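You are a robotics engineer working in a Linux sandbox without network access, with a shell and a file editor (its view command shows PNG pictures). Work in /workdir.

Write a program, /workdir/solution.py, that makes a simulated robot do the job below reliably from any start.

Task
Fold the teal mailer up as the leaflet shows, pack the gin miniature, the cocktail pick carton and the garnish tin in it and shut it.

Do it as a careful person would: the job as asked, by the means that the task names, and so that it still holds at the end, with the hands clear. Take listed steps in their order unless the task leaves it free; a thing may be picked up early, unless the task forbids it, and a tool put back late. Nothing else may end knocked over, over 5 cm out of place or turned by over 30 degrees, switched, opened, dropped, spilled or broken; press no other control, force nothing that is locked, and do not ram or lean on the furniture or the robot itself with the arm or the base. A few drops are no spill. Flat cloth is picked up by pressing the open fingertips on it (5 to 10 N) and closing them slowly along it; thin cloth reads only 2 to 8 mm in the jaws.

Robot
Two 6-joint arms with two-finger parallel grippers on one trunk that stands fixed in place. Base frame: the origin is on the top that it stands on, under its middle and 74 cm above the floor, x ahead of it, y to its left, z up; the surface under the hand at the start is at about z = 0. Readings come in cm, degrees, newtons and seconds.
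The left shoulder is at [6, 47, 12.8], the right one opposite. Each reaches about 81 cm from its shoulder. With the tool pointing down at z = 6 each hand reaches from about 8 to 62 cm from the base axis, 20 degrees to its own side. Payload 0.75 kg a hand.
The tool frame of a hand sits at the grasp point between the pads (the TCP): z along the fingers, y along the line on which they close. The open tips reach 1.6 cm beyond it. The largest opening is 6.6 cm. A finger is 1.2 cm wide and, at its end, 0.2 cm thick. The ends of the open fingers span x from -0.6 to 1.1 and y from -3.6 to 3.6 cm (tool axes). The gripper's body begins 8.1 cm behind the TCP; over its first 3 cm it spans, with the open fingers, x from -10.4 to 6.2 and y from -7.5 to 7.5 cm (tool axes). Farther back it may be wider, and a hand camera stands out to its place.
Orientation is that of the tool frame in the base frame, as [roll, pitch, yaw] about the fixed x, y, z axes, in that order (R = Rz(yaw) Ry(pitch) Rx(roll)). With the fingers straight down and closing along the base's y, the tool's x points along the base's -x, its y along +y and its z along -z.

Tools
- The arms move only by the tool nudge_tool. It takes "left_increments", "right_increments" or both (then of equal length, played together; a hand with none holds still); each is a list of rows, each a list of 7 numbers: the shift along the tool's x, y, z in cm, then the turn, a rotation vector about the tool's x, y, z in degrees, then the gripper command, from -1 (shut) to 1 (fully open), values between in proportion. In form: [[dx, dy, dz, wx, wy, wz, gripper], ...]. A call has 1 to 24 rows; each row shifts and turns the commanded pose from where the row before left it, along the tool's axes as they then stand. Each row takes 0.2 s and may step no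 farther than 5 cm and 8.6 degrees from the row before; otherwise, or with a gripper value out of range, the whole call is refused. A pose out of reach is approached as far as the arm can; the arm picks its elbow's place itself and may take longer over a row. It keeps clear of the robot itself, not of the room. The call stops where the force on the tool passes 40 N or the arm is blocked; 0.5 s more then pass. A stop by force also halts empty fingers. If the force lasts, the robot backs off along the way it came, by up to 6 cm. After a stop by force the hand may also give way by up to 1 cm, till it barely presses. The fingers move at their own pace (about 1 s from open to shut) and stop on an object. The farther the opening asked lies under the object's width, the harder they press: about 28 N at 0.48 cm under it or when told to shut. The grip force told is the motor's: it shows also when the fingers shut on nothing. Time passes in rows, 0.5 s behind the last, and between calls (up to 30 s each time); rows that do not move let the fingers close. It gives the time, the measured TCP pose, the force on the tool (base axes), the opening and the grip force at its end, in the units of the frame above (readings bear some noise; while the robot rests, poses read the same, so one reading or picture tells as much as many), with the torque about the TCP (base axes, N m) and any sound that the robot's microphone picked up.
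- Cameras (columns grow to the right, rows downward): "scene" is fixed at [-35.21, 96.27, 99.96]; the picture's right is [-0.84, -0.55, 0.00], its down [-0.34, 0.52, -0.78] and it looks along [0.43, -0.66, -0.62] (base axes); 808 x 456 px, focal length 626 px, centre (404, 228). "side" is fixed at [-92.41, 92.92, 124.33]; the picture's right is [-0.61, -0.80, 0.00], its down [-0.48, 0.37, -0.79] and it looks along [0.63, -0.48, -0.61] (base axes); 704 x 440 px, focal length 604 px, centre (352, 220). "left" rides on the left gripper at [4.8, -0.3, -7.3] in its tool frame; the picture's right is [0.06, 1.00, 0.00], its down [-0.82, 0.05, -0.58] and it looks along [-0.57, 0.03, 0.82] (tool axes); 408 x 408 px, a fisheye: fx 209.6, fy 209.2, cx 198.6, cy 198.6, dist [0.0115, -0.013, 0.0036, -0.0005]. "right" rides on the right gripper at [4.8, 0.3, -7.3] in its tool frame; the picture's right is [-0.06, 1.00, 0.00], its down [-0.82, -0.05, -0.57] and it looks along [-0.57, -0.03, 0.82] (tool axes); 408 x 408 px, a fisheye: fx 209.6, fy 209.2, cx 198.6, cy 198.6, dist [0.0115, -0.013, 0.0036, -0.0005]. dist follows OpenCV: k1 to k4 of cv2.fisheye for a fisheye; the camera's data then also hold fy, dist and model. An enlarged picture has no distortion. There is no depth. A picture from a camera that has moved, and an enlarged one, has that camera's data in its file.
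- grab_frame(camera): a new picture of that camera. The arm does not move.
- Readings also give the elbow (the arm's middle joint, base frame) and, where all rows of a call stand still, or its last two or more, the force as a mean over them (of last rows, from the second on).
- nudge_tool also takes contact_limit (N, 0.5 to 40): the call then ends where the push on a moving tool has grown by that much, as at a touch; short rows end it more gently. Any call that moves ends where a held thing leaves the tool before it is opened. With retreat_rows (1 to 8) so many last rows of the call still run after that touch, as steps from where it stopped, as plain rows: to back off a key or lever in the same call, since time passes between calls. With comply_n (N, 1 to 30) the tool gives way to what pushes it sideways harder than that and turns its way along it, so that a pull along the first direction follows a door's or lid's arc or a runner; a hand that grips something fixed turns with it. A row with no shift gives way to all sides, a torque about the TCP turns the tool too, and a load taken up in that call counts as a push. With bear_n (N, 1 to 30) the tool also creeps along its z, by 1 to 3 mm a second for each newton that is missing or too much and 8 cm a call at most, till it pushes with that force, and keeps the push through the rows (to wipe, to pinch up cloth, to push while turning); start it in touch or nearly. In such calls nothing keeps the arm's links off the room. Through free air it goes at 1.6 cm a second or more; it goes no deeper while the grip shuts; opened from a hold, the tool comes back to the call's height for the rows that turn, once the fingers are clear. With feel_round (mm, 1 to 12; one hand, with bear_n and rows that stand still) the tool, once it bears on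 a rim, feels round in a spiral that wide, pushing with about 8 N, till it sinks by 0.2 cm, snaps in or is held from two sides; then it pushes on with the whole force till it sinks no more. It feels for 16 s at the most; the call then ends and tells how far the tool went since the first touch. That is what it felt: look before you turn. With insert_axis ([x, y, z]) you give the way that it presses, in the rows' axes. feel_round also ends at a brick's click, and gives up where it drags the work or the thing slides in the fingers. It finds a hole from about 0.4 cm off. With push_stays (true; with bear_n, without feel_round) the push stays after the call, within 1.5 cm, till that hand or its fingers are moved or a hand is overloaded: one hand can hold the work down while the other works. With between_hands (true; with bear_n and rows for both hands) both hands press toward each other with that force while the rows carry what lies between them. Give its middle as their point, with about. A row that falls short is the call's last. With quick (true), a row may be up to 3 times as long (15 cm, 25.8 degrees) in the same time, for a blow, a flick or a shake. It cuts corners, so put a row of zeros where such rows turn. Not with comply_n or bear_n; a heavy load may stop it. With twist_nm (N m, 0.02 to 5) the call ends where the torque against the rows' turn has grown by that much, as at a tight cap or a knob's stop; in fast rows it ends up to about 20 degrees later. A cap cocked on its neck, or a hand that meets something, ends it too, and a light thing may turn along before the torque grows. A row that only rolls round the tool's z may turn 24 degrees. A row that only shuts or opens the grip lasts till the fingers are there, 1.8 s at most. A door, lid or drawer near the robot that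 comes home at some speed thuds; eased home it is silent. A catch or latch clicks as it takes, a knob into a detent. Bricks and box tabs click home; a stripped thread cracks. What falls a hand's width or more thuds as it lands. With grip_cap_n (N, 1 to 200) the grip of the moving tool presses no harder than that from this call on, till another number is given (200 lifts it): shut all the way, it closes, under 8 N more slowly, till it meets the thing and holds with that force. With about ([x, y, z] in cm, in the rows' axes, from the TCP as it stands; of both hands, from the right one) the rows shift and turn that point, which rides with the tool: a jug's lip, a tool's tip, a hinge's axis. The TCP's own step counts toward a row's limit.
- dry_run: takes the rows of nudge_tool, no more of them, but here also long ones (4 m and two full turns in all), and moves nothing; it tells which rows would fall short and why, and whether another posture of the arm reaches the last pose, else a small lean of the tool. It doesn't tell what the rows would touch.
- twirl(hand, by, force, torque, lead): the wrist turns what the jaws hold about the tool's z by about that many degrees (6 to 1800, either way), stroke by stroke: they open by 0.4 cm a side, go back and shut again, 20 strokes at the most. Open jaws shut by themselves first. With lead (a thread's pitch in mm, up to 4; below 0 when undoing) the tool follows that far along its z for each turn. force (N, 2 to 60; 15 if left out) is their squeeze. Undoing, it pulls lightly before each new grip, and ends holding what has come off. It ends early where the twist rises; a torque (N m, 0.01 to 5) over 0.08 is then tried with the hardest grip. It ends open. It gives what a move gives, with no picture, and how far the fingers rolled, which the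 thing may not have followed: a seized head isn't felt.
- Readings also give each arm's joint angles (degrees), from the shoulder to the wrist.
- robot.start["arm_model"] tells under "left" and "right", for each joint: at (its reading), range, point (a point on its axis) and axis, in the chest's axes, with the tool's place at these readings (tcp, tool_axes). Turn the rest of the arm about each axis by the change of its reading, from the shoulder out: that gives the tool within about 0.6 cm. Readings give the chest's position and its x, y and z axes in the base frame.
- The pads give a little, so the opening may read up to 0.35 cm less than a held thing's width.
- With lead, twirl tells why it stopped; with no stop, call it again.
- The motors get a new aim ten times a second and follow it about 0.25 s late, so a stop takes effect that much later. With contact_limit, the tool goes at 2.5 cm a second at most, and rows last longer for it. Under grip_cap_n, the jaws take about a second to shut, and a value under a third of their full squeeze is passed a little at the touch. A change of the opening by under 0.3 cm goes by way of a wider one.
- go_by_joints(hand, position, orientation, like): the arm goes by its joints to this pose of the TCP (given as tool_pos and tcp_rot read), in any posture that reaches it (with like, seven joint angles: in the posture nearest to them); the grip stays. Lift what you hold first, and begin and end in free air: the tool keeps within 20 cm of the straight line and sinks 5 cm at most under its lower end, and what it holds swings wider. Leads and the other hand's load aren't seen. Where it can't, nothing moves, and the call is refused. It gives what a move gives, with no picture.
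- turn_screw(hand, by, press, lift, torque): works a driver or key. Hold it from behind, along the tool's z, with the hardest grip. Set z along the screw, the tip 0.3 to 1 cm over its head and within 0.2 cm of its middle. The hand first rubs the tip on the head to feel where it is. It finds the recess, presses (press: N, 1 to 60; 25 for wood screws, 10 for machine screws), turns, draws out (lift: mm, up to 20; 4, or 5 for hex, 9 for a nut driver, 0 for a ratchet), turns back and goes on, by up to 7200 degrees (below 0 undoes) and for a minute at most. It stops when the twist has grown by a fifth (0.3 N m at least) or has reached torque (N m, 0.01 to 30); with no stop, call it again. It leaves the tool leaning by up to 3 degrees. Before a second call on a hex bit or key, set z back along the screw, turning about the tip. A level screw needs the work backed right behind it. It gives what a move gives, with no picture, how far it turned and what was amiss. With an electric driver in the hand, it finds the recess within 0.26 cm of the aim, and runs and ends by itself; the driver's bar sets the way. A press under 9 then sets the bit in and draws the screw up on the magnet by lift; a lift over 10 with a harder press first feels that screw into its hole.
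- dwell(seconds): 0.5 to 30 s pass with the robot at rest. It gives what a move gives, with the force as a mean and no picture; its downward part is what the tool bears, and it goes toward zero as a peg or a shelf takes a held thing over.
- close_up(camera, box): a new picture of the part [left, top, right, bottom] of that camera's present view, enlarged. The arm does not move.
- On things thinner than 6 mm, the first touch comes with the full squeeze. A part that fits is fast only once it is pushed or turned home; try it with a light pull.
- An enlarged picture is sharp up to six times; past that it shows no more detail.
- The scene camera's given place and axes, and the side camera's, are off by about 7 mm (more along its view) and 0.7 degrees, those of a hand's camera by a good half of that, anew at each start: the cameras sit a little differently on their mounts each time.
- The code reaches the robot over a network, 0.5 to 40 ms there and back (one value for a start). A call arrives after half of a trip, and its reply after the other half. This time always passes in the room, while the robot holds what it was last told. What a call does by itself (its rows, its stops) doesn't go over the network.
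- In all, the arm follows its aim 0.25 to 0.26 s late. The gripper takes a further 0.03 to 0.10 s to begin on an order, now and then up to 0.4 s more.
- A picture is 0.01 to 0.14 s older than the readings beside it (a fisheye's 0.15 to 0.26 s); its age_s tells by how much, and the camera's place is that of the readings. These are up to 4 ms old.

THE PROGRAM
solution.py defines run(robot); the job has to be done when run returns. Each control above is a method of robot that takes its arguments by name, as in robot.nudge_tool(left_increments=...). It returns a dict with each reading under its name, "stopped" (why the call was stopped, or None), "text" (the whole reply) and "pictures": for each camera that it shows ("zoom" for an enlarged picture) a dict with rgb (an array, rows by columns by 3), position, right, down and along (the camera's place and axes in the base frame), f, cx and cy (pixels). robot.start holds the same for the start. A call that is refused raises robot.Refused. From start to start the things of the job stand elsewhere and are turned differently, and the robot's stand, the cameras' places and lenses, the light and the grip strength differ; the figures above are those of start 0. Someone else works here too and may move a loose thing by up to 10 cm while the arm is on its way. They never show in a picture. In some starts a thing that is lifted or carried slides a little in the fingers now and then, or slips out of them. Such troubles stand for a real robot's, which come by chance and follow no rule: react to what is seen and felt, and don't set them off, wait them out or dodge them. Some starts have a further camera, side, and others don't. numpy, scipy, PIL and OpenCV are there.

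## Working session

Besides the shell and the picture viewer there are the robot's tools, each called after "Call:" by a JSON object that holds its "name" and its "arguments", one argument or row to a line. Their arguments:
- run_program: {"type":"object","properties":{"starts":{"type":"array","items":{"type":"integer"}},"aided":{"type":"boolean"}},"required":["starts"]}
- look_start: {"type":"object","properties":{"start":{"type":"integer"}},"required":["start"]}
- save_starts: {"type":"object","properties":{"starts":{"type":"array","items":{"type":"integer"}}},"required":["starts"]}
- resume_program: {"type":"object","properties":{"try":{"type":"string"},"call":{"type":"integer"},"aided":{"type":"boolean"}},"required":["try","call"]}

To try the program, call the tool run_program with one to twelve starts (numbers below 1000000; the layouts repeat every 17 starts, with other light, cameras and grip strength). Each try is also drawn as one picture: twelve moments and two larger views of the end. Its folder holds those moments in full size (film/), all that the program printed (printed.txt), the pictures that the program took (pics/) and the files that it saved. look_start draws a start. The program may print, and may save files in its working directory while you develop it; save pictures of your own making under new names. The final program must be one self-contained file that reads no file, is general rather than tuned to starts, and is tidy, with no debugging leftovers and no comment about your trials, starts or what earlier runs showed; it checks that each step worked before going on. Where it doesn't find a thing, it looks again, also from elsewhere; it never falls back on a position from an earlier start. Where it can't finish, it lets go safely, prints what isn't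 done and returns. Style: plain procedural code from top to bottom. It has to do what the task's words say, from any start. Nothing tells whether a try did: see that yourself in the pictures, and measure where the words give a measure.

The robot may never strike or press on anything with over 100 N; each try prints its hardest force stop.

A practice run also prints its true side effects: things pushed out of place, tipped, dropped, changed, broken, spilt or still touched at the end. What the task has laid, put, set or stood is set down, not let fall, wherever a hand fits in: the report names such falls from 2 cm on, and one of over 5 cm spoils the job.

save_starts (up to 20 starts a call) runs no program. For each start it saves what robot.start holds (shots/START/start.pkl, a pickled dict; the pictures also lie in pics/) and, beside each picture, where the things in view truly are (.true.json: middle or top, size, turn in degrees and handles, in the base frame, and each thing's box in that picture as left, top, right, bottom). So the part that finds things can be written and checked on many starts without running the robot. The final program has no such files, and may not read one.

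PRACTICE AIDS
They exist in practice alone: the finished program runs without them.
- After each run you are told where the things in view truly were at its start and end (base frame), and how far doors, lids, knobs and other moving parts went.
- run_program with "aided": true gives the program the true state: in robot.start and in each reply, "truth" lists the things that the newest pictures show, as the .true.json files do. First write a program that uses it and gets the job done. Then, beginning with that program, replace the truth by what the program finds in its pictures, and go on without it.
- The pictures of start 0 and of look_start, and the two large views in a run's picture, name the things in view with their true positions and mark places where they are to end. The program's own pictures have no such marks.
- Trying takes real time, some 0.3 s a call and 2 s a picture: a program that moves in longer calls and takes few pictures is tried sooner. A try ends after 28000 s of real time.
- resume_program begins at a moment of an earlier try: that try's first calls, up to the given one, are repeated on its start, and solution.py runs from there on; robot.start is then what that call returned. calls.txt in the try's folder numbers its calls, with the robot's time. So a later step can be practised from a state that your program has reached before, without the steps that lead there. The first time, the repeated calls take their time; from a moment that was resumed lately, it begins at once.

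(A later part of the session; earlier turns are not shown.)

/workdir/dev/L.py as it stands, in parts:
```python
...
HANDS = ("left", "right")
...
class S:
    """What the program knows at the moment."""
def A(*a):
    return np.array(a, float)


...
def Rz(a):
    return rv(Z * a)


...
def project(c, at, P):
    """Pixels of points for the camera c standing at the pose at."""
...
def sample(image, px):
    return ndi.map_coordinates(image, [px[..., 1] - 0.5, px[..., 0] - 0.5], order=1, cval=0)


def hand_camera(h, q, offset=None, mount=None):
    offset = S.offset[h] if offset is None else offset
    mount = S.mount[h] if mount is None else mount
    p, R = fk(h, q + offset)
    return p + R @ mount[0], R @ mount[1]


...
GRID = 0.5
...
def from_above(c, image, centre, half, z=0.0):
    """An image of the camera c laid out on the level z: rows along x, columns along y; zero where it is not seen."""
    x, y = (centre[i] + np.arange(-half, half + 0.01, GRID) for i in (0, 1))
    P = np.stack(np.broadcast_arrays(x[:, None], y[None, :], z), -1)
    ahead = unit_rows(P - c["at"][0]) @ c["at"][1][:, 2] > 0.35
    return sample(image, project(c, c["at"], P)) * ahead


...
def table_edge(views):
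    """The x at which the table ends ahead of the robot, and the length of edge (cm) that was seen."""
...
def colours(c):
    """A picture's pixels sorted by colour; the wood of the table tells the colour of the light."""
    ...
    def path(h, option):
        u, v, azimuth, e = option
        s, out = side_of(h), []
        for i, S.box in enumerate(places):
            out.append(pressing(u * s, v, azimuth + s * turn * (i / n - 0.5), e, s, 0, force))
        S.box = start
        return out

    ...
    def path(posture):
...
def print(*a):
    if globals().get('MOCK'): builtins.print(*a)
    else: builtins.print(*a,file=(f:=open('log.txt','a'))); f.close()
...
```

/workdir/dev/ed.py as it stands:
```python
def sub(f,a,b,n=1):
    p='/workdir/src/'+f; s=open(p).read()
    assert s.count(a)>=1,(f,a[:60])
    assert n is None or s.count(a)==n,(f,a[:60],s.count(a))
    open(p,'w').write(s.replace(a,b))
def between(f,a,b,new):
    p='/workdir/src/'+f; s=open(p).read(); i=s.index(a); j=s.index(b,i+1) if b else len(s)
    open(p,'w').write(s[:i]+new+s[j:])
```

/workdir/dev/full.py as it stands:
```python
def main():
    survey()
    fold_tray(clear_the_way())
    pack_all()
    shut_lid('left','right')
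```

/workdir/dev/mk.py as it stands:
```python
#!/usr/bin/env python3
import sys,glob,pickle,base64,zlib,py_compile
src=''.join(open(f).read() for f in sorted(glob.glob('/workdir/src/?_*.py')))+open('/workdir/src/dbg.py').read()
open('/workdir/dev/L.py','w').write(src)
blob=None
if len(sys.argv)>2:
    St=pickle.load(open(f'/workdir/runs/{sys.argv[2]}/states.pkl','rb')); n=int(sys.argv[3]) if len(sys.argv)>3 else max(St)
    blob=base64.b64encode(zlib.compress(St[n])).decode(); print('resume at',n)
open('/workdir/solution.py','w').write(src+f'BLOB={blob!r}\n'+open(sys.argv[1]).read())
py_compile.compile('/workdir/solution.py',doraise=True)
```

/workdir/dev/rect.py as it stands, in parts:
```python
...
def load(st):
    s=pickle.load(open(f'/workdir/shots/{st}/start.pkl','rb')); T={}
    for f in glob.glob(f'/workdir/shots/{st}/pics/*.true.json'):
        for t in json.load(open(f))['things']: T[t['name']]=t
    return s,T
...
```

View /workdir/pics/m.png

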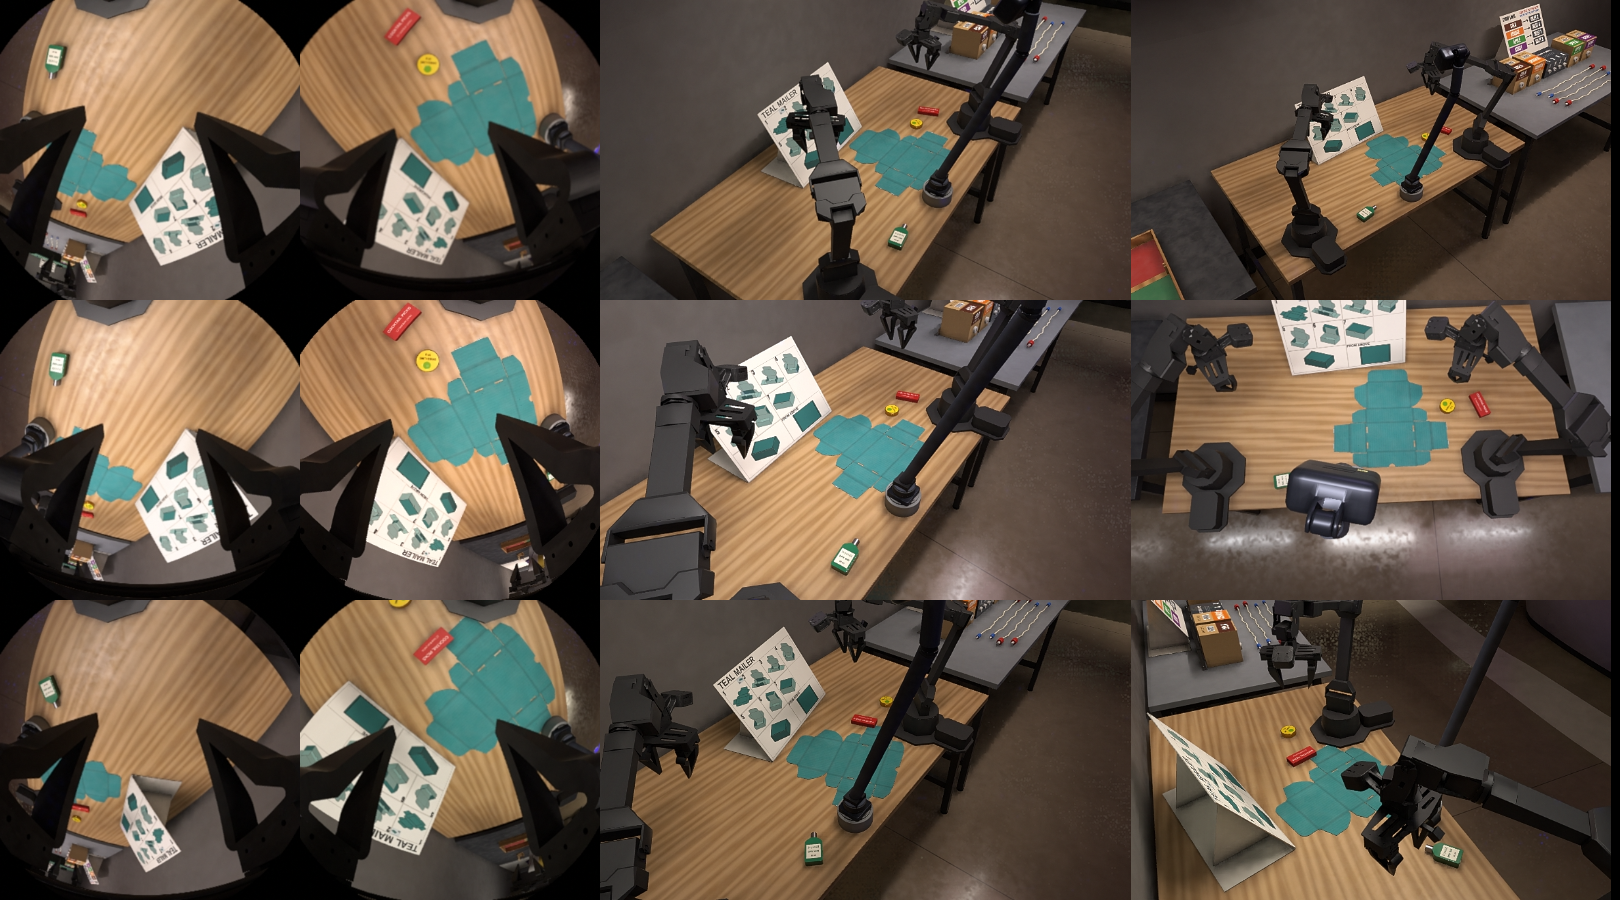

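```bash
cd /workdir; cat > /tmp/e6.py <<'EOF'
import sys; sys.path.insert(0,'/workdir/dev')
from ed import *
between('d_survey.py','def table_edge(',None,'''def table_edge(views):
    """The x at which the table ends ahead of the robot; far away if no edge is seen."""
    votes, table = 0, 0
    for c in views:
        kind, value = colours(c), c["rgb"].max(2)
        dark = ~kind["wood"] & ~kind["teal"] & (value < 0.62 * np.median(value[kind["wood"]])) if kind["wood"].any() else 0 * value
        wood, dark = (from_above(c, np.float32(image), (45, 0), 35) for image in (kind["wood"], dark))
        votes = np.maximum(votes, wood[:-8] * wood[2:-6] * wood[3:-5] * dark[4:-4] * dark[5:-3] * dark[8:]).astype(np.float32)
        table = table + wood
    votes = ndi.maximum_filter1d(votes, 3, axis=0).sum(1) + votes.sum(1)
    seen = table.sum(1)
    votes *= [seen[i + 8:i + 20].mean() < 0.4 * seen[max(0, i - 12):i + 1].mean() for i in range(len(votes))]
    print('  edge votes', votes.max() * GRID / 2) #D
    return 10 + GRID * (votes.argmax() + 3.5) if votes.max() * GRID > 16 else 80


def on_leaflet(across, up):
    """Points on a grid over the leaflet's leaning board, from the middle of its foot: x away from the robot."""
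    return np.array([(19.3 * k, 21 * t, 26.5 * k) for t in across for k in up])


def find_leaflet(views):
    """Points all over the leaflet if it stands on the table ahead, else none."""
    board = on_leaflet(np.linspace(-0.96, 0.96, 9), np.linspace(0.02, 0.97, 6))
    around = np.r_[on_leaflet((-1.05, 1.05), np.linspace(0.1, 1, 6)), on_leaflet(np.linspace(-1, 1, 7), (1.05,)),
                   on_leaflet(np.linspace(-1, 1, 12), (0,)) - X]
    images = []
    for c in views:
        kind, value = colours(c), c["rgb"].max(2)
        white = kind["white"] & (value > 0.75 * np.median(value[kind["wood"]] if kind["wood"].any() else value))
        images.append(np.float32(white) - np.float32(kind["wood"]))

    def fit(places, yaw, blur):
        W = places[:, None] + np.r_[board, around] @ Rz(yaw).T
        seen = sum(sample(cv2.blur(image, (blur, blur)), project(c, c["at"], W)) for c, image in zip(views, images))
        scores = (seen[:, :len(board)].mean(1) - 0.5 * seen[:, len(board):].mean(1)) / len(views)
        return scores.max(), A(*places[scores.argmax(), :2], yaw)

    place = A(45, 0, 0)
    for reach, step, blur in (((18, 45, 48), 3, 11), ((4, 4, 8), 1, 5), ((1.5, 1.5, 3), 0.5, 3)):
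        x, y, yaws = (place[i] + np.arange(-reach[i], reach[i] + 0.1, step * (1, 1, 2)[i]) for i in range(3))
        places = np.stack(np.meshgrid(x, y, 0), -1).reshape(-1, 3)
        score, place = max((fit(places, yaw, blur) for yaw in yaws), key=lambda trial: trial[0])
    print('leaflet', round(score, 2), place) #D
    P = on_leaflet(np.linspace(-1, 1, 29), np.linspace(0, 1, 17)) @ Rz(place[2]).T + A(*place[:2], 0)
    return P if score > 0.3 else P[:0]
''')
EOF
python3 /tmp/e6.py; python3 dev/mk.py dev/full.py; cat > /tmp/t1.py <<'EOF'
import sys; sys.path.insert(0,'/workdir/dev')
import L
from L import *
from builtins import print
L.MOCK=True
import glob
for d in sorted(glob.glob('/workdir/runs/069_*'))+sorted(glob.glob('/workdir/runs/06[45]_*')):
    D=pickle.load(open(d+'/data.pkl','rb')); St=pickle.load(open(d+'/states.pkl','rb'))
    n=[int(x[0].split()[0]) for x in D if 'find_things' in x[0]][0]
    for k,v in pickle.loads(St[n]).items(): setattr(S,k,v)
    V=[]
    for tag,c,*_ in D:
        cam=tag.split()[1]
        if int(tag.split()[0])<n+4:
            c=dict(c); c['at']=hand_camera(cam,c['q']) if cam in HANDS else S.fixed.get(cam,c['at']); V.append((tag,c))
    print(d[-11:],table_edge([c for t,c in V if 'calibrate' in t]))
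    if '069' in d:
        t=time.time(); find_leaflet([c for t,c in V if 'find_things' in t]); print(time.time()-t)
        find_leaflet([c for t,c in V if 'find_things' in t and 'side' not in t])
EOF
python3 /tmp/t1.py | paste -sd' ' | fold -w 220
```

```text
  edge votes 20.54062 /069_start0 67.75 leaflet 0.44 [43.5 -1.   6. ] 0.23421740531921387 leaflet 0.45 [43.5 -1.   6. ]   edge votes 17.257519 /069_start1 67.75 leaflet 0.49 [ 41. -22.  15.] 0.22360539436340332 leaflet 0
.55 [ 41.5 -21.5  16. ]   edge votes 15.603918 069_start17 67.75 leaflet 0.75 [43.   0.5  5. ] 0.22554802894592285 leaflet 0.73 [43.5 -0.5  4. ]   edge votes 31.388977 069_start18 67.75 leaflet 0.55 [ 41.5 -23.5  15. ] 0
.22394776344299316 leaflet 0.73 [ 41.5 -23.   16. ]   edge votes 68.11511 064_start10 36.75   edge votes 69.517395 064_start15 36.75   edge votes 66.41597 /064_start2 37.75   edge votes 46.013535 /064_start3 37.25   edge
 votes 43.795372 /064_start4 42.75   edge votes 56.2846 /064_start7 41.25   edge votes 68.2587 /064_start8 42.25   edge votes 58.301605 /064_start9 37.75   edge votes 41.43145 065_start11 32.25   edge votes 56.262634 065
_start13 37.25   edge votes 68.29788 065_start15 36.75   edge votes 68.55195 065_start16 37.25   edge votes 46.4883 /065_start3 37.25   edge votes 43.747044 /065_start5 36.75   edge votes 50.269688 /065_start6 36.25   ed
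ge votes 55.71553 /065_start9 37.25
```

```bash
cd /workdir; wc -l src/*; cat src/h_run.py; cat dev/mock_extra.py; cat dev/full.py; cat dev/mk.py
```

```text
  152 src/a_base.py
  366 src/b_cam.py
  300 src/c_move.py
  176 src/d_survey.py
  102 src/d_things.py
  115 src/dbg.py
  440 src/e_fold.py
  253 src/f_pack.py
  170 src/g_lid.py
   92 src/h_run.py
 2166 total


# ---------------------------------------------------------------- the job

def survey():
    find_blank()
    views = calibrate_arms()
    S.edge, seen = table_edge(views)
    S.work, S.lifting = A(min(26, S.edge - 6.5), 0, 90), A(32, 0, 90)
    print('edge', S.edge, seen, S.box, list(S.fixed)) #D
    find_things([GIN, CARTON, TIN])


def keeps_clear(goal):
    """A test of whether an outline is out of the way of the blank, as it slides to the goal, and of the folding."""
    outline = np.concatenate([P[::3] for P, _ in EDGES.values()] + list(SURFACES.values()))
    there = np.linspace(S.box, S.box + A(*(goal - S.box)[:2], wrap(goal[2] - S.box[2])), 8)
    places = np.r_[there, np.linspace(goal, S.lifting, 3)]
    card = np.concatenate([outline @ Rz(yaw).T + A(x, y, 0) for x, y, yaw in places])[:, :2]
    return lambda P: cdist(P[:, :2], card).min() > 1.2 and (np.abs(P[:, 1]) > np.where(P[:, 0] > 16, 24.5, 18)).all()


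def clear_the_way():
    """Choose the hand that is to lift the front wall, and move what would be in the way."""
    def in_the_way(h):
        clear = keeps_clear(overhang(h))
        return [name for name, place in S.place.items() if not clear(thing_points(name, place))]

    a = min(HANDS, key=lambda h: 20 * len(in_the_way(h)) + abs(overhang(h)[1] - S.box[1]))
    print('lifter', a, overhang(a), in_the_way(a)) #D
    for name in sorted(in_the_way(a), key=lambda name: -abs(S.place[name][1])):
        set_aside(name, keeps_clear(overhang(a)))
        park(*HANDS)
    return a


def persist(what, step, h, shapes, clicks=0, tries=4):
    """Repeat a step until the mailer has the first of the shapes; the others are what a failed try may leave."""
    for _ in range(tries):
        print('STEP', what, h, S.n) #D
        try:
            step(h)
        except GiveUp:
            why() #D
            back_off()
        if check_shape(h, shapes) and S.clicks >= clicks:
            return
        back_off()
    raise GiveUp(what + " could not be folded")


def fold_tray(a):
    b = other(a)
    persist("the front wall", lift_front_edge, a, [{"front": 22}, {"front": 0}], tries=8)
    persist("the front wall", push_front_over, a,
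            [{"front": 96, **both("front ear", -43)}] + [{"front": k, **both("front ear", 0)} for k in (65, 45, 22, 0)])
    persist("the back wall", fold_back, a, [{"back": 95, "lid": -48, **both("back ear", -47)}]
            + [{"back": k, "lid": lid, **both("back ear", 0)} for k in (0, 25, 45, 65) for lid in (0, -25)[:1 + (k > 0)]])
    for h in (a, b):
        for name, step in (("back ear", fold_back_ear), ("front ear", fold_front_ear)):
            persist("a " + name, step, h, [{(name, side_of(h)): k} for k in (96, 55, 25, -10, -45)])
    for h in (b, a):
        s, S.clicks = side_of(h), 0
        raised, flat = side_wall(s, 48, 30, 5), side_wall(s, 0, 0, 0)
        rolled = [side_wall(s, 90, 90, 90), raised, side_wall(s, 46, 50, 62)]
        persist("an outer side wall", raise_side, h, [raised, flat])
        persist("an inner side wall", roll_inner_wall, h, rolled)
        if S.clicks < 2:
            persist("a side wall's tabs", click_tabs, h, rolled, clicks=2)
    release_wall()
    S.tray = True
    S.angle.update({**both("front ear", 90), **both("back ear", 90), **both("wing", -2), "tuck": -2})
    park(a, b)


def pack_all():
    s = side_of(hand_for(S.place[GIN]))
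    pack(GIN, 2.8 * s, FLOOR)
    pack(CARTON, -3.0 * s, FLOOR)
    pack(TIN, -2.8 * s, FLOOR + HEIGHT[CARTON])
    show('PACKED') #D


def shut_lid(a, b):
    inspect(b, learn=LID_PARTS[:1])
    persist("the lid's wings", fold_wings, a, [{"lid": lid, ("wing", 1): right, ("wing", -1): left}
                                               for lid in (-22, -54) for right in (93, -2) for left in (93, -2)])
    persist("the tuck flap", bend_tuck, a, [{"lid": 2, "tuck": 72}]
            + [{"lid": lid, "tuck": tuck} for lid in (2, -22) for tuck in (35, -2)])
    persist("the lid", close_lid, b, [{"lid": 95, "tuck": 85}] + [{"lid": lid, "tuck": 72} for lid in (75, 55, 40, 25, 10)])
    park(a, b)
    show('END') #D
def _spot(c,name,centre=None,within=0,z=0):
    t=T[name]; return (1,np.array([*t['centre'][:2],t['yaw']+90*(name==G['GIN'])],float)) if centre is None else (1,np.array(centre))
G['spot_thing']=_spot; G['holds']=lambda *a:True; G['fit_thing']=lambda c,at,n,p,s:(np.zeros(len(s)),1); G['keep']=lambda *a:None
G['table_edge']=lambda v:({0:67,1:67,4:42.2,7:42.2,8:42.2,11:32,12:32}.get(st,37.2),50)
def _sm(goal,*a,_f=G['slide_mailer'],**k):
    S=G['S']; b=S.box.copy(); _f(goal,*a,**k); S.box=b+(S.box-b)/1.08
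G['slide_mailer']=_sm
if len(sys.argv)<3: G['print']=lambda *a,**k: None if str(a[0]).startswith((' ','found','packed','edge','slid')) else print(*a)
G['covered']=lambda *a:np.array([100.,0]); G['shape_seen']=lambda v,s:s[0]; G['pinches_card']=lambda h:True
def _side(tag,*a): G['S'].clicks=2
G['side']=_side
if len(sys.argv)<3: G['print']=lambda *a,**k: print(*a) if str(a[0]).startswith(('  FAILED','why','Trace','  way')) else None
def main():
    survey()
    fold_tray(clear_the_way())
    pack_all()
    shut_lid('left','right')
#!/usr/bin/env python3
import sys,glob,pickle,base64,zlib,py_compile
src=''.join(open(f).read() for f in sorted(glob.glob('/workdir/src/?_*.py')))+open('/workdir/src/dbg.py').read()
open('/workdir/dev/L.py','w').write(src)
blob=None
if len(sys.argv)>2:
    St=pickle.load(open(f'/workdir/runs/{sys.argv[2]}/states.pkl','rb')); n=int(sys.argv[3]) if len(sys.argv)>3 else max(St)
    blob=base64.b64encode(zlib.compress(St[n])).decode(); print('resume at',n)
open('/workdir/solution.py','w').write(src+f'BLOB={blob!r}\n'+open(sys.argv[1]).read())
py_compile.compile('/workdir/solution.py',doraise=True)
```

```bash
cd /workdir; cat src/a_base.py src/c_move.py
```

```text
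import re
import warnings

import cv2
import numpy as np
from scipy import ndimage as ndi
from scipy.optimize import least_squares
from scipy.spatial.distance import cdist
from scipy.spatial.transform import Rotation

warnings.filterwarnings("ignore", message="Gimbal lock")

HANDS = ("left", "right")
SIDE = {"left": 1, "right": -1}
X, Y, Z = np.eye(3)


class GiveUp(Exception):
    """The job cannot be carried on."""


class S:
    """What the program knows at the moment."""


def A(*a):
    return np.array(a, float)


def unit(v):
    v = np.asarray(v, float)
    return v / np.linalg.norm(v)


def sin(a):
    return np.sin(np.radians(a))


def cos(a):
    return np.cos(np.radians(a))


def wrap(a):
    return (a + 180) % 360 - 180


def rv(v):
    """Rotation matrix of a rotation vector in degrees."""
    a = np.sqrt(v[0] ** 2 + v[1] ** 2 + v[2] ** 2)
    if a < 1e-12:
        return np.eye(3)
    K = np.array([[0, -v[2], v[1]], [v[2], 0, -v[0]], [-v[1], v[0], 0]]) / a
    return np.eye(3) + sin(a) * K + (1 - cos(a)) * K @ K


def vec(R):
    return Rotation.from_matrix(R).as_rotvec(degrees=True)


def Rz(a):
    return rv(Z * a)


def tool(z, y):
    """Tool orientation with the fingers along z, closing as nearly as can be along y."""
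    z = unit(z)
    y = unit(np.asarray(y, float) - z * (z @ np.asarray(y, float)))
    return np.stack([np.cross(y, z), y, z], 1)


DOWN = tool(-Z, Y)

# ---------------------------------------------------------------- the arms

UPPER_ARM = A(5.955, 0, 30)
FOREARM = 30.0
WRIST_TO_TCP = 20.0
JOINT_RANGE = np.array([[-175, 175], [-104, 70], [2, 178], [-175, 175], [-105, 126], [-175, 175]], float)
TIP = A(0.35, 0, 1.6)


def shoulder(h):
    return A(6, 47 * SIDE[h], 12.8)


def chain(h, q):
    """Points on the joints' axes, the axes, and the TCP pose."""
    s = shoulder(h)
    R1 = rv(Z * q[0])
    e = s + R1 @ rv(Y * q[1]) @ UPPER_ARM
    R3 = R1 @ rv(Y * (q[1] + q[2] - 90))
    w = e + R3[:, 0] * FOREARM
    R4 = R3 @ rv(X * q[3])
    R6 = R4 @ rv(Y * q[4]) @ rv(X * q[5])
    R = np.stack([-R6[:, 2], R6[:, 1], R6[:, 0]], 1)
    axes = np.array([Z, R1[:, 1], R1[:, 1], R3[:, 0], R4[:, 1], R6[:, 0]])
    return np.array([s, s, e, e, w, w]), axes, w + R6[:, 0] * WRIST_TO_TCP, R


def fk(h, q):
    return chain(h, q)[2:]


def ik(h, p, R, like=None, flip=0):
    """Joint angles for a TCP pose, nearest to like; None where it is out of reach."""
    w = np.asarray(p) - WRIST_TO_TCP * R[:, 2] - shoulder(h)
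    d, upper = np.linalg.norm(w), np.linalg.norm(UPPER_ARM)
    if d > upper + FOREARM - 0.01 or d < 5:
        return None
    rise = np.degrees(np.arcsin(w[2] / d))
    a = np.degrees(np.arccos((upper ** 2 + d * d - FOREARM ** 2) / (2 * upper * d)))
    b = np.degrees(np.arccos((FOREARM ** 2 + d * d - upper ** 2) / (2 * FOREARM * d)))
    q0 = np.degrees(np.arctan2(w[1], w[0]))
    q1 = 90 - rise - a - np.degrees(np.arctan2(UPPER_ARM[0], UPPER_ARM[2]))
    q2 = b - rise + 90 - q1
    W = (Rz(q0) @ rv(Y * (q1 + q2 - 90))).T @ np.stack([R[:, 2], R[:, 1], -R[:, 0]], 1)
    q3, q4, q5 = np.degrees([np.arctan2(W[1, 0], -W[2, 0]), np.arccos(np.clip(W[0, 0], -1, 1)),
                             np.arctan2(W[0, 1], W[0, 2])])
    both = [A(q0, q1, q2, q3, q4, q5), A(q0, q1, q2, wrap(q3 + 180), -q4, wrap(q5 + 180))]
    if like is None:
        return both[flip]
    return min(both, key=lambda q: np.abs(q - like)[3:].sum())


def margin(q):
    return -99 if q is None else min((q - JOINT_RANGE[:, 0]).min(), (JOINT_RANGE[:, 1] - q).min())


def weight_torque(h, q):
    """About the torque that the arm's weight puts on each joint, N m."""
    P, axes, p, R = chain(h, q)
    links = [(0.79, 1, P[1] + (P[2] - P[1]) * 0.68), (0.32, 2, P[2] + (P[4] - P[2]) * 0.35),
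             (0.41, 3, P[2] + (P[4] - P[2]) * 0.84), (0.115, 4, P[4] + R[:, 2] * 4.7),
             (0.68, 5, P[4] + R @ A(-2.2, 0, 10.5))]
    return np.array([sum(np.cross(c - P[j], -Z * 0.0981 * m) @ axes[j] for m, k, c in links if k >= j)
                     for j in range(6)])


def read_pose(h):
    return A(*S.r[h + "_tool_pos"]), Rotation.from_euler("xyz", S.r[h + "_tcp_rot"], degrees=True).as_matrix()


def read_joints(h):
    q, m = S.r[h + "_joint angles"], -SIDE[h]
    q = A(m * q[0], q[1], q[3], m * q[4], q[5], m * q[6])
    fine = ik(h, *read_pose(h), q)
    return fine if fine is not None and np.abs(fine - q).max() < 1 else q


def pose(h):
    """Where the TCP truly is."""
    return fk(h, read_joints(h) + S.offset[h])


# ---------------------------------------------------------------- moving
# A waypoint is (place of the TCP, orientation, opening in cm, force that the tool is to exert).

JOINT_STIFFNESS = A(200, 230, 260, 110, 300, 100)
OPEN = 6.6
NO_FORCE = np.zeros(3)


def call(name, **arguments):
    reply = getattr(S.robot, name)(**arguments)
    S.r = {**S.r, **reply}
    S.clicks += sum(line.count("click") for line in reply["text"].split("\n") if line.startswith("heard"))
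    return reply


def begin(robot):
    S.robot, S.r, S.fixed, S.angle, S.place, S.tray = robot, dict(robot.start), {}, {}, {}, False
    S.holder = None
    S.clicks, S.fixed_cameras = 0, [camera for camera in robot.start["pictures"] if camera not in HANDS]
    S.offset = {h: np.zeros(6) for h in HANDS}
    S.sent = {h: read_pose(h) for h in HANDS}
    S.aim = {h: (*read_pose(h), OPEN, NO_FORCE) for h in HANDS}
    S.given_mount = {}
    for h in HANDS:
        (p, R), at = read_pose(h), camera_pose(robot.start["pictures"][h])
        S.given_mount[h] = (R.T @ (at[0] - p), R.T @ at[1])
    S.mount = dict(S.given_mount)


def joint_lag(h, q):
    """How far each joint stays behind its command for its friction, degrees."""
    return A(0.15, 0.42, 0.45, 0.16, 0.23, 0.18) + A(0, 0.105, 0, 0, 0.1, 0) * np.abs(weight_torque(h, q))


def joint_give(h, q, force):
    """How far the command must lead each joint for the fingertips to exert a force, degrees."""
    P, axes, p, R = chain(h, q)
    return np.degrees(np.cross(axes, (p + R @ TIP - P) / 100) @ force / JOINT_STIFFNESS)


def line(a, b, step=3.0, turn=7.0, rows=1):
    """Waypoints from a to b."""
    w, d = vec(a[1].T @ b[1]), b[0] - a[0]
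    n = int(max(rows, np.ceil(np.linalg.norm(d) / step - 1e-6), np.ceil(np.linalg.norm(w) / turn - 1e-6)))
    return [(a[0] + d * t, a[1] @ rv(w * t), *(u + (v - u) * t for u, v in zip(a[2:], b[2:])))
            for t in np.arange(1, n + 1) / n]


def route(start, stops, step=3.0, turn=7.0, rows=1):
    """Waypoints from start through the stops."""
    return [w for a, b in zip([start] + stops, stops) for w in line(a, b, step, turn, rows)]


def commands(h, waypoints):
    """The poses to send so that the true tool follows the waypoints despite offsets and friction."""
    q = read_joints(h)
    sent = ik(h, *S.sent[h], q)
    lead = np.zeros(6) if sent is None else sent - q - joint_give(h, q, S.aim[h][3])
    out = []
    for p, R, gap, force in waypoints:
        want = ik(h, p, R, q + S.offset[h])
        if want is None:
            raise GiveUp("a pose is out of the %s arm's reach" % h)
        want = want - S.offset[h]
        lag = joint_lag(h, want)
        moves = np.abs(want - q) > 0.06
        lead = np.where(moves, np.sign(want - q) * lag, np.clip(lead, -0.7 * lag, 0.7 * lag))
        q = np.where(moves, want, q)
        out.append((*fk(h, q + lead + joint_give(h, q, force)), gap))
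    return out


def play(paths, holding=False, **options):
    """Run waypoints for one hand or both together. Returns why it was stopped (a touch, a lost hold), or None."""
    n = max(len(p) for p in paths.values())
    paths = {h: p + [p[-1]] * (n - len(p)) for h, p in paths.items()}
    while n:
        wanted = {h: commands(h, p[:24]) for h, p in paths.items()}
        rows, last, done = {h: [] for h in paths}, {h: (*S.sent[h], S.aim[h][2]) for h in paths}, 0
        origin = []
        for i in range(min(n, 24)):
            k = max(len(line(last[h], wanted[h][i], 4.9, 8.5)) for h in paths)
            if done and len(rows[next(iter(rows))]) + k > 24:
                break
            for h in paths:
                for b in line(last[h], wanted[h][i], 4.9, 8.5, k):
                    a = last[h]
                    rows[h].append([*map(float, a[1].T @ (b[0] - a[0])), *map(float, vec(a[1].T @ b[1])),
                                    float(np.clip(2 * b[2] / OPEN - 1, -1, 1))])
                    last[h] = b
            done, origin = done + 1, origin + [i] * k
        reply = call("nudge_tool", **{h + "_increments": rows[h] for h in paths}, **options)
        for h in paths:
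            S.sent[h], S.aim[h] = last[h][:2], paths[h][done - 1]
        stopped = reply["stopped"]
        if stopped:
            lost = "left the tool" in stopped
            for h in paths if lost else HANDS:
                S.sent[h], S.aim[h] = read_pose(h), (*pose(h), S.aim[h][2], NO_FORCE)
            if not lost and "as was asked" not in stopped:
                raise GiveUp("a hand met something in its way")
            if not lost or holding:
                return stopped
            done = max(1, origin[int(re.search(r"row (\d+)", stopped).group(1)) - 1])
        for h in paths:
            if not S.aim[h][3].any():
                (p, R), aim = pose(h), S.aim[h]
                S.sent[h] = (S.sent[h][0] + 0.55 * np.clip(p - aim[0], -0.6, 0.6),
                             rv(0.4 * np.clip(vec(R @ aim[1].T), -1, 1)) @ S.sent[h][1])
        paths, n = {h: p[done:] for h, p in paths.items()}, n - done
    return None


def go(h, *stops, step=3.0, turn=7.0, rows=1, **options):
    return play({h: route(S.aim[h], list(stops), step, turn, rows)}, **options)


def shifted(w, d, gap=None):
    """The waypoint w moved by d (base frame), exerting no force."""
    return w[0] + d, w[1], w[2] if gap is None else gap, NO_FORCE


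def grip(h, gap, squeeze=200):
    play({h: [(*S.aim[h][:2], gap, S.aim[h][3])] * 2}, grip_cap_n=squeeze)


def settle(*hands, within=0.12, tries=2):
    """Take out what is left of the difference between the hands and their aims."""
    for _ in range(tries):
        off = [h for h in hands if np.linalg.norm(pose(h)[0] - S.aim[h][0]) > within]
        if off:
            play({h: [S.aim[h]] for h in off})


# Balls (x, y, z, radius) in the tool frame that cover the gripper's body and one finger.
BODY = np.array([[0, 5.7, -9.3, 2.3], [0, -5.7, -9.3, 2.3], [0, 2.4, -9.8, 2.7], [0, -2.4, -9.8, 2.7], [4.9, 0, -7.5, 1.5],
                 [-8.3, 0, -10.6, 2.9], [-4.5, 0, -12, 2], [0, 0, -14, 3], [0, 0, -19, 3.6]])
FINGER = np.array([[0.35, 0.25, 1.0, 0.65], [0.3, 0.7, -0.5, 1.1], [0.15, 1.2, -2.7, 1.6], [0, 1.5, -5.8, 2.0]])
POST_RADIUS = 3.0
BASE_RADIUS = 9.0


def other(h):
    return HANDS[1 - HANDS.index(h)]


def balls(h, q, gap):
    """Middles and radii of balls that cover an arm; the first eight are the fingers'."""
    P, _, p, R = chain(h, q)
    finger = FINGER + [0, gap / 2, 0, 0]
    hand = np.r_[finger, finger * [1, -1, 1, 1], BODY]
    forearm = P[4] + np.arange(0.2, 1.1, 0.2)[:, None] * (P[2] - P[4])
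    return np.r_[p + hand[:, :3] @ R.T, forearm], np.r_[hand[:, 3], [3.5] * 5]


def card_points(angles=None):
    """Points all over the mailer's raised panels, and on the other things that stand up from the table."""
    F = frames(S.angle if angles is None else angles, S.box)
    P = np.concatenate([SURFACES[name] @ F[name][0].T + F[name][1] for name in PANELS])
    return np.concatenate([P[P[:, 2] > 0.5], [[0, 0, -99]], *(thing_points(name, at) for name, at in S.place.items())])


def room(h, q, gap, card, fingers=False):
    """The least distance from an arm to its base, the post, the other arm, the table and the card."""
    P, r = balls(h, q, gap)
    Q, s = balls(other(h), read_joints(other(h)) + S.offset[other(h)], S.aim[other(h)][2])
    k = 0 if fingers else 8
    base = np.hypot(np.linalg.norm((P - shoulder(h))[:, :2], axis=1), np.maximum(0, P[:, 2] - 6)) - r - BASE_RADIUS
    return min(base[8:].min(), (np.linalg.norm(P[:, :2], axis=1) - r).min() - POST_RADIUS - 1,
               (cdist(P, Q) - r[:, None] - s).min() - 1, (P[k:, 2] - r[k:]).min(), (cdist(P[k:], card).min(1) - r[k:]).min())


def ease(h, waypoints, flip=0, card=None):
    """How far a path keeps from the arm's limits and the stretched wrist (degrees) and from obstacles (mm)."""
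    worst, before, card = 99, None, card_points() if card is None else card
    for p, R, gap, _ in waypoints:
        q = ik(h, p, R, flip=flip)
        if q is None or before is not None and np.abs(q - before).max() > 120:
            return -99
        worst, before = min(worst, margin(q), 1.5 * (abs(q[4]) - 6), q[2] - 16, 10 * room(h, q, gap, card)), q
    return worst


def choose(h, make, options, flips=(0,), enough=15, card=None):
    """The first of the options, and the wrist's side, whose path make(option) is easy enough, else the easiest."""
    best = (-99, None, None)
    for flip in flips:
        for option in options:
            score = ease(h, make(option), flip, card)
            if score >= enough:
                return option, flip
            if score > best[0]:
                best = (score, option, flip)
    if best[0] < 0:
        raise GiveUp("the %s arm finds no posture for the next move" % h)
    return best[1:]


def joint_line(h, a, b, parts=1):
    """Joint angles from a to b, in steps that rows can take, or in parts of such steps."""
    fine = [fk(h, a + (b - a) * s) for s in np.linspace(0, 1, 11)]
    n = max(max(np.linalg.norm(u[0] - v[0]) / 3.6, np.linalg.norm(vec(u[1].T @ v[1])) / 7) for u, v in zip(fine, fine[1:]))
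    n = int(np.ceil(parts * max(1, 10 * n, np.abs(b - a).max() / 9)))
    return [a + (b - a) * i / n for i in range(1, n + 1)]


def swing_route(h, w):
    """Waypoints to w along a straight line in joint angles, the wrist staying bent the way it is."""
    start = read_joints(h) + S.offset[h]
    return [(*fk(h, q), w[2], NO_FORCE) for q in joint_line(h, start, ik(h, *w[:2], flip=int(start[4] < 0)))]


def jump(h, q, gap):
    """Go to the angles q by the joints, which lets the wrist bend over to the other side."""
    aim, q, m = (*fk(h, q), gap, NO_FORCE), q - S.offset[h], -SIDE[h]
    p, R = fk(h, q)
    call("go_by_joints", hand=h, position=p.tolist(),
         orientation=Rotation.from_matrix(R).as_euler("xyz", degrees=True).tolist(),
         like=A(m * q[0], q[1], 0, q[2], m * q[3], q[4], m * q[5]).tolist())
    sag = A(0, 0.2, 0.08, 0, 0, 0) * np.abs(weight_torque(h, q))
    S.sent[h], S.aim[h] = fk(h, q + sag), aim


def travel(h, w, flip=0):
    """Go to w through free air, by way of higher places if the straight way is not clear."""
    now, card, gap = int(read_joints(h)[4] < 0), card_points(), S.aim[h][2]
    a, b = ik(h, *S.aim[h][:2], flip=now), ik(h, *w[:2], flip=flip)
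    if a is None or b is None:
        raise GiveUp("a pose is out of the %s arm's reach" % h)
    tight = [(fk(h, q)[0], min(most, 1.3 - room(h, q, g, card, True))) for q, g, most in ((a, gap, 9), (b, w[2], 0.7))]

    def clearance(q0, q1, gap):
        """The least room on the way; where an end of the journey is tight, so may be its last centimetres."""
        return min(room(h, q, gap, card, True) + max(0, *(lack - 0.2 * np.linalg.norm(fk(h, q)[0] - p) for p, lack in tight))
                   for q in joint_line(h, q0, q1, 2))

    def ways_out(end, q):
        """For places near an end: how far off, how clear the way there is, and the angles."""
        ways = []
        for back, out, up in ((0, 0, 0), (4, 0, 0), (0, 0, 4), (8, 0, 2), (0, 0, 8), (0, 4, 8), (0, 8, 4), (6, 4, 8), (0, 8, 14),
                              (0, 14, 10), (0, 14, 20), (0, 22, 20)):
            via = ik(h, end[0] - back * end[1][:, 2] + A(0.2 * out, SIDE[h] * out, up), end[1], flip=int(q[4] < 0))
            if not back + out + up or margin(via) > 2 and abs(via[4]) > 7 and np.abs(via - q).max() < 100:
                ways.append((back + out + up, clearance(q, via, end[2]), via))
        return ways

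    starts, ends, best = ways_out(S.aim[h], a), ways_out(w, b), (-99, None, None)
    for u, v in sorted(((u, v) for u in starts for v in ends), key=lambda pair: pair[0][0] + pair[1][0]):
        if min(u[1], v[1]) > best[0]:
            clear = min(u[1], v[1], clearance(u[2], v[2], w[2]) - 3 * (now != flip))
            best = max(best, (clear, u[2], v[2]), key=lambda way: way[0])
        if best[0] >= 1.2:
            break
    if best[0] < 0.2:
        raise GiveUp("the %s arm finds no clear way" % h)
    legs = [[(*fk(h, q), g, NO_FORCE) for q in joint_line(h, *leg)]
            for leg, g in (((a, best[1]), gap), (best[1:], w[2]), ((best[2], b), w[2]))]
    if now == flip:
        return play({h: legs[0] + legs[1] + legs[2]})
    play({h: legs[0] + [shifted(legs[0][-1], 0, w[2])]})
    jump(h, best[2], w[2])
    return play({h: legs[2]})


def at_box(u, v, z):
    return A(*S.box[:2], 0) + Rz(S.box[2]) @ A(u, v, z)


def in_box(p):
    return Rz(S.box[2]).T @ (p - A(*S.box[:2], 0))


def hand_on(s):
    """The hand on the mailer's right (1) or left (-1) side."""
    return "left" if s * sin(S.box[2]) > 0 else "right"


def toward(s, azimuth=0):
    """The level box-frame direction from side s to the middle, turned toward the lid by azimuth."""
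    return A(-s * cos(azimuth), sin(azimuth), 0)


def lean(d, e, sx=1):
    """Box-frame orientation: fingers toward the level direction d, e degrees below the level,
    finger sx below the other."""
    z, x = d * cos(e) - Z * sin(e), -sx * np.cross(Z, d)
    return np.stack([x, np.cross(z, x), z], 1)


def astride(d, e):
    """Box-frame orientation: fingers toward the level direction d, e degrees below the level, side by side."""
    return tool(d * cos(e) - Z * sin(e), np.cross(Z, d))


def tip_at(p, R, gap=0.0, finger=0, force=NO_FORCE):
    """The waypoint that has a fingertip (finger -1 or 1, or 0 for the middle) at p; all in the box frame."""
    M = Rz(S.box[2])
    return at_box(*p) - M @ R @ (TIP + Y * finger * gap / 2), M @ R, gap, M @ np.asarray(force, float)
```

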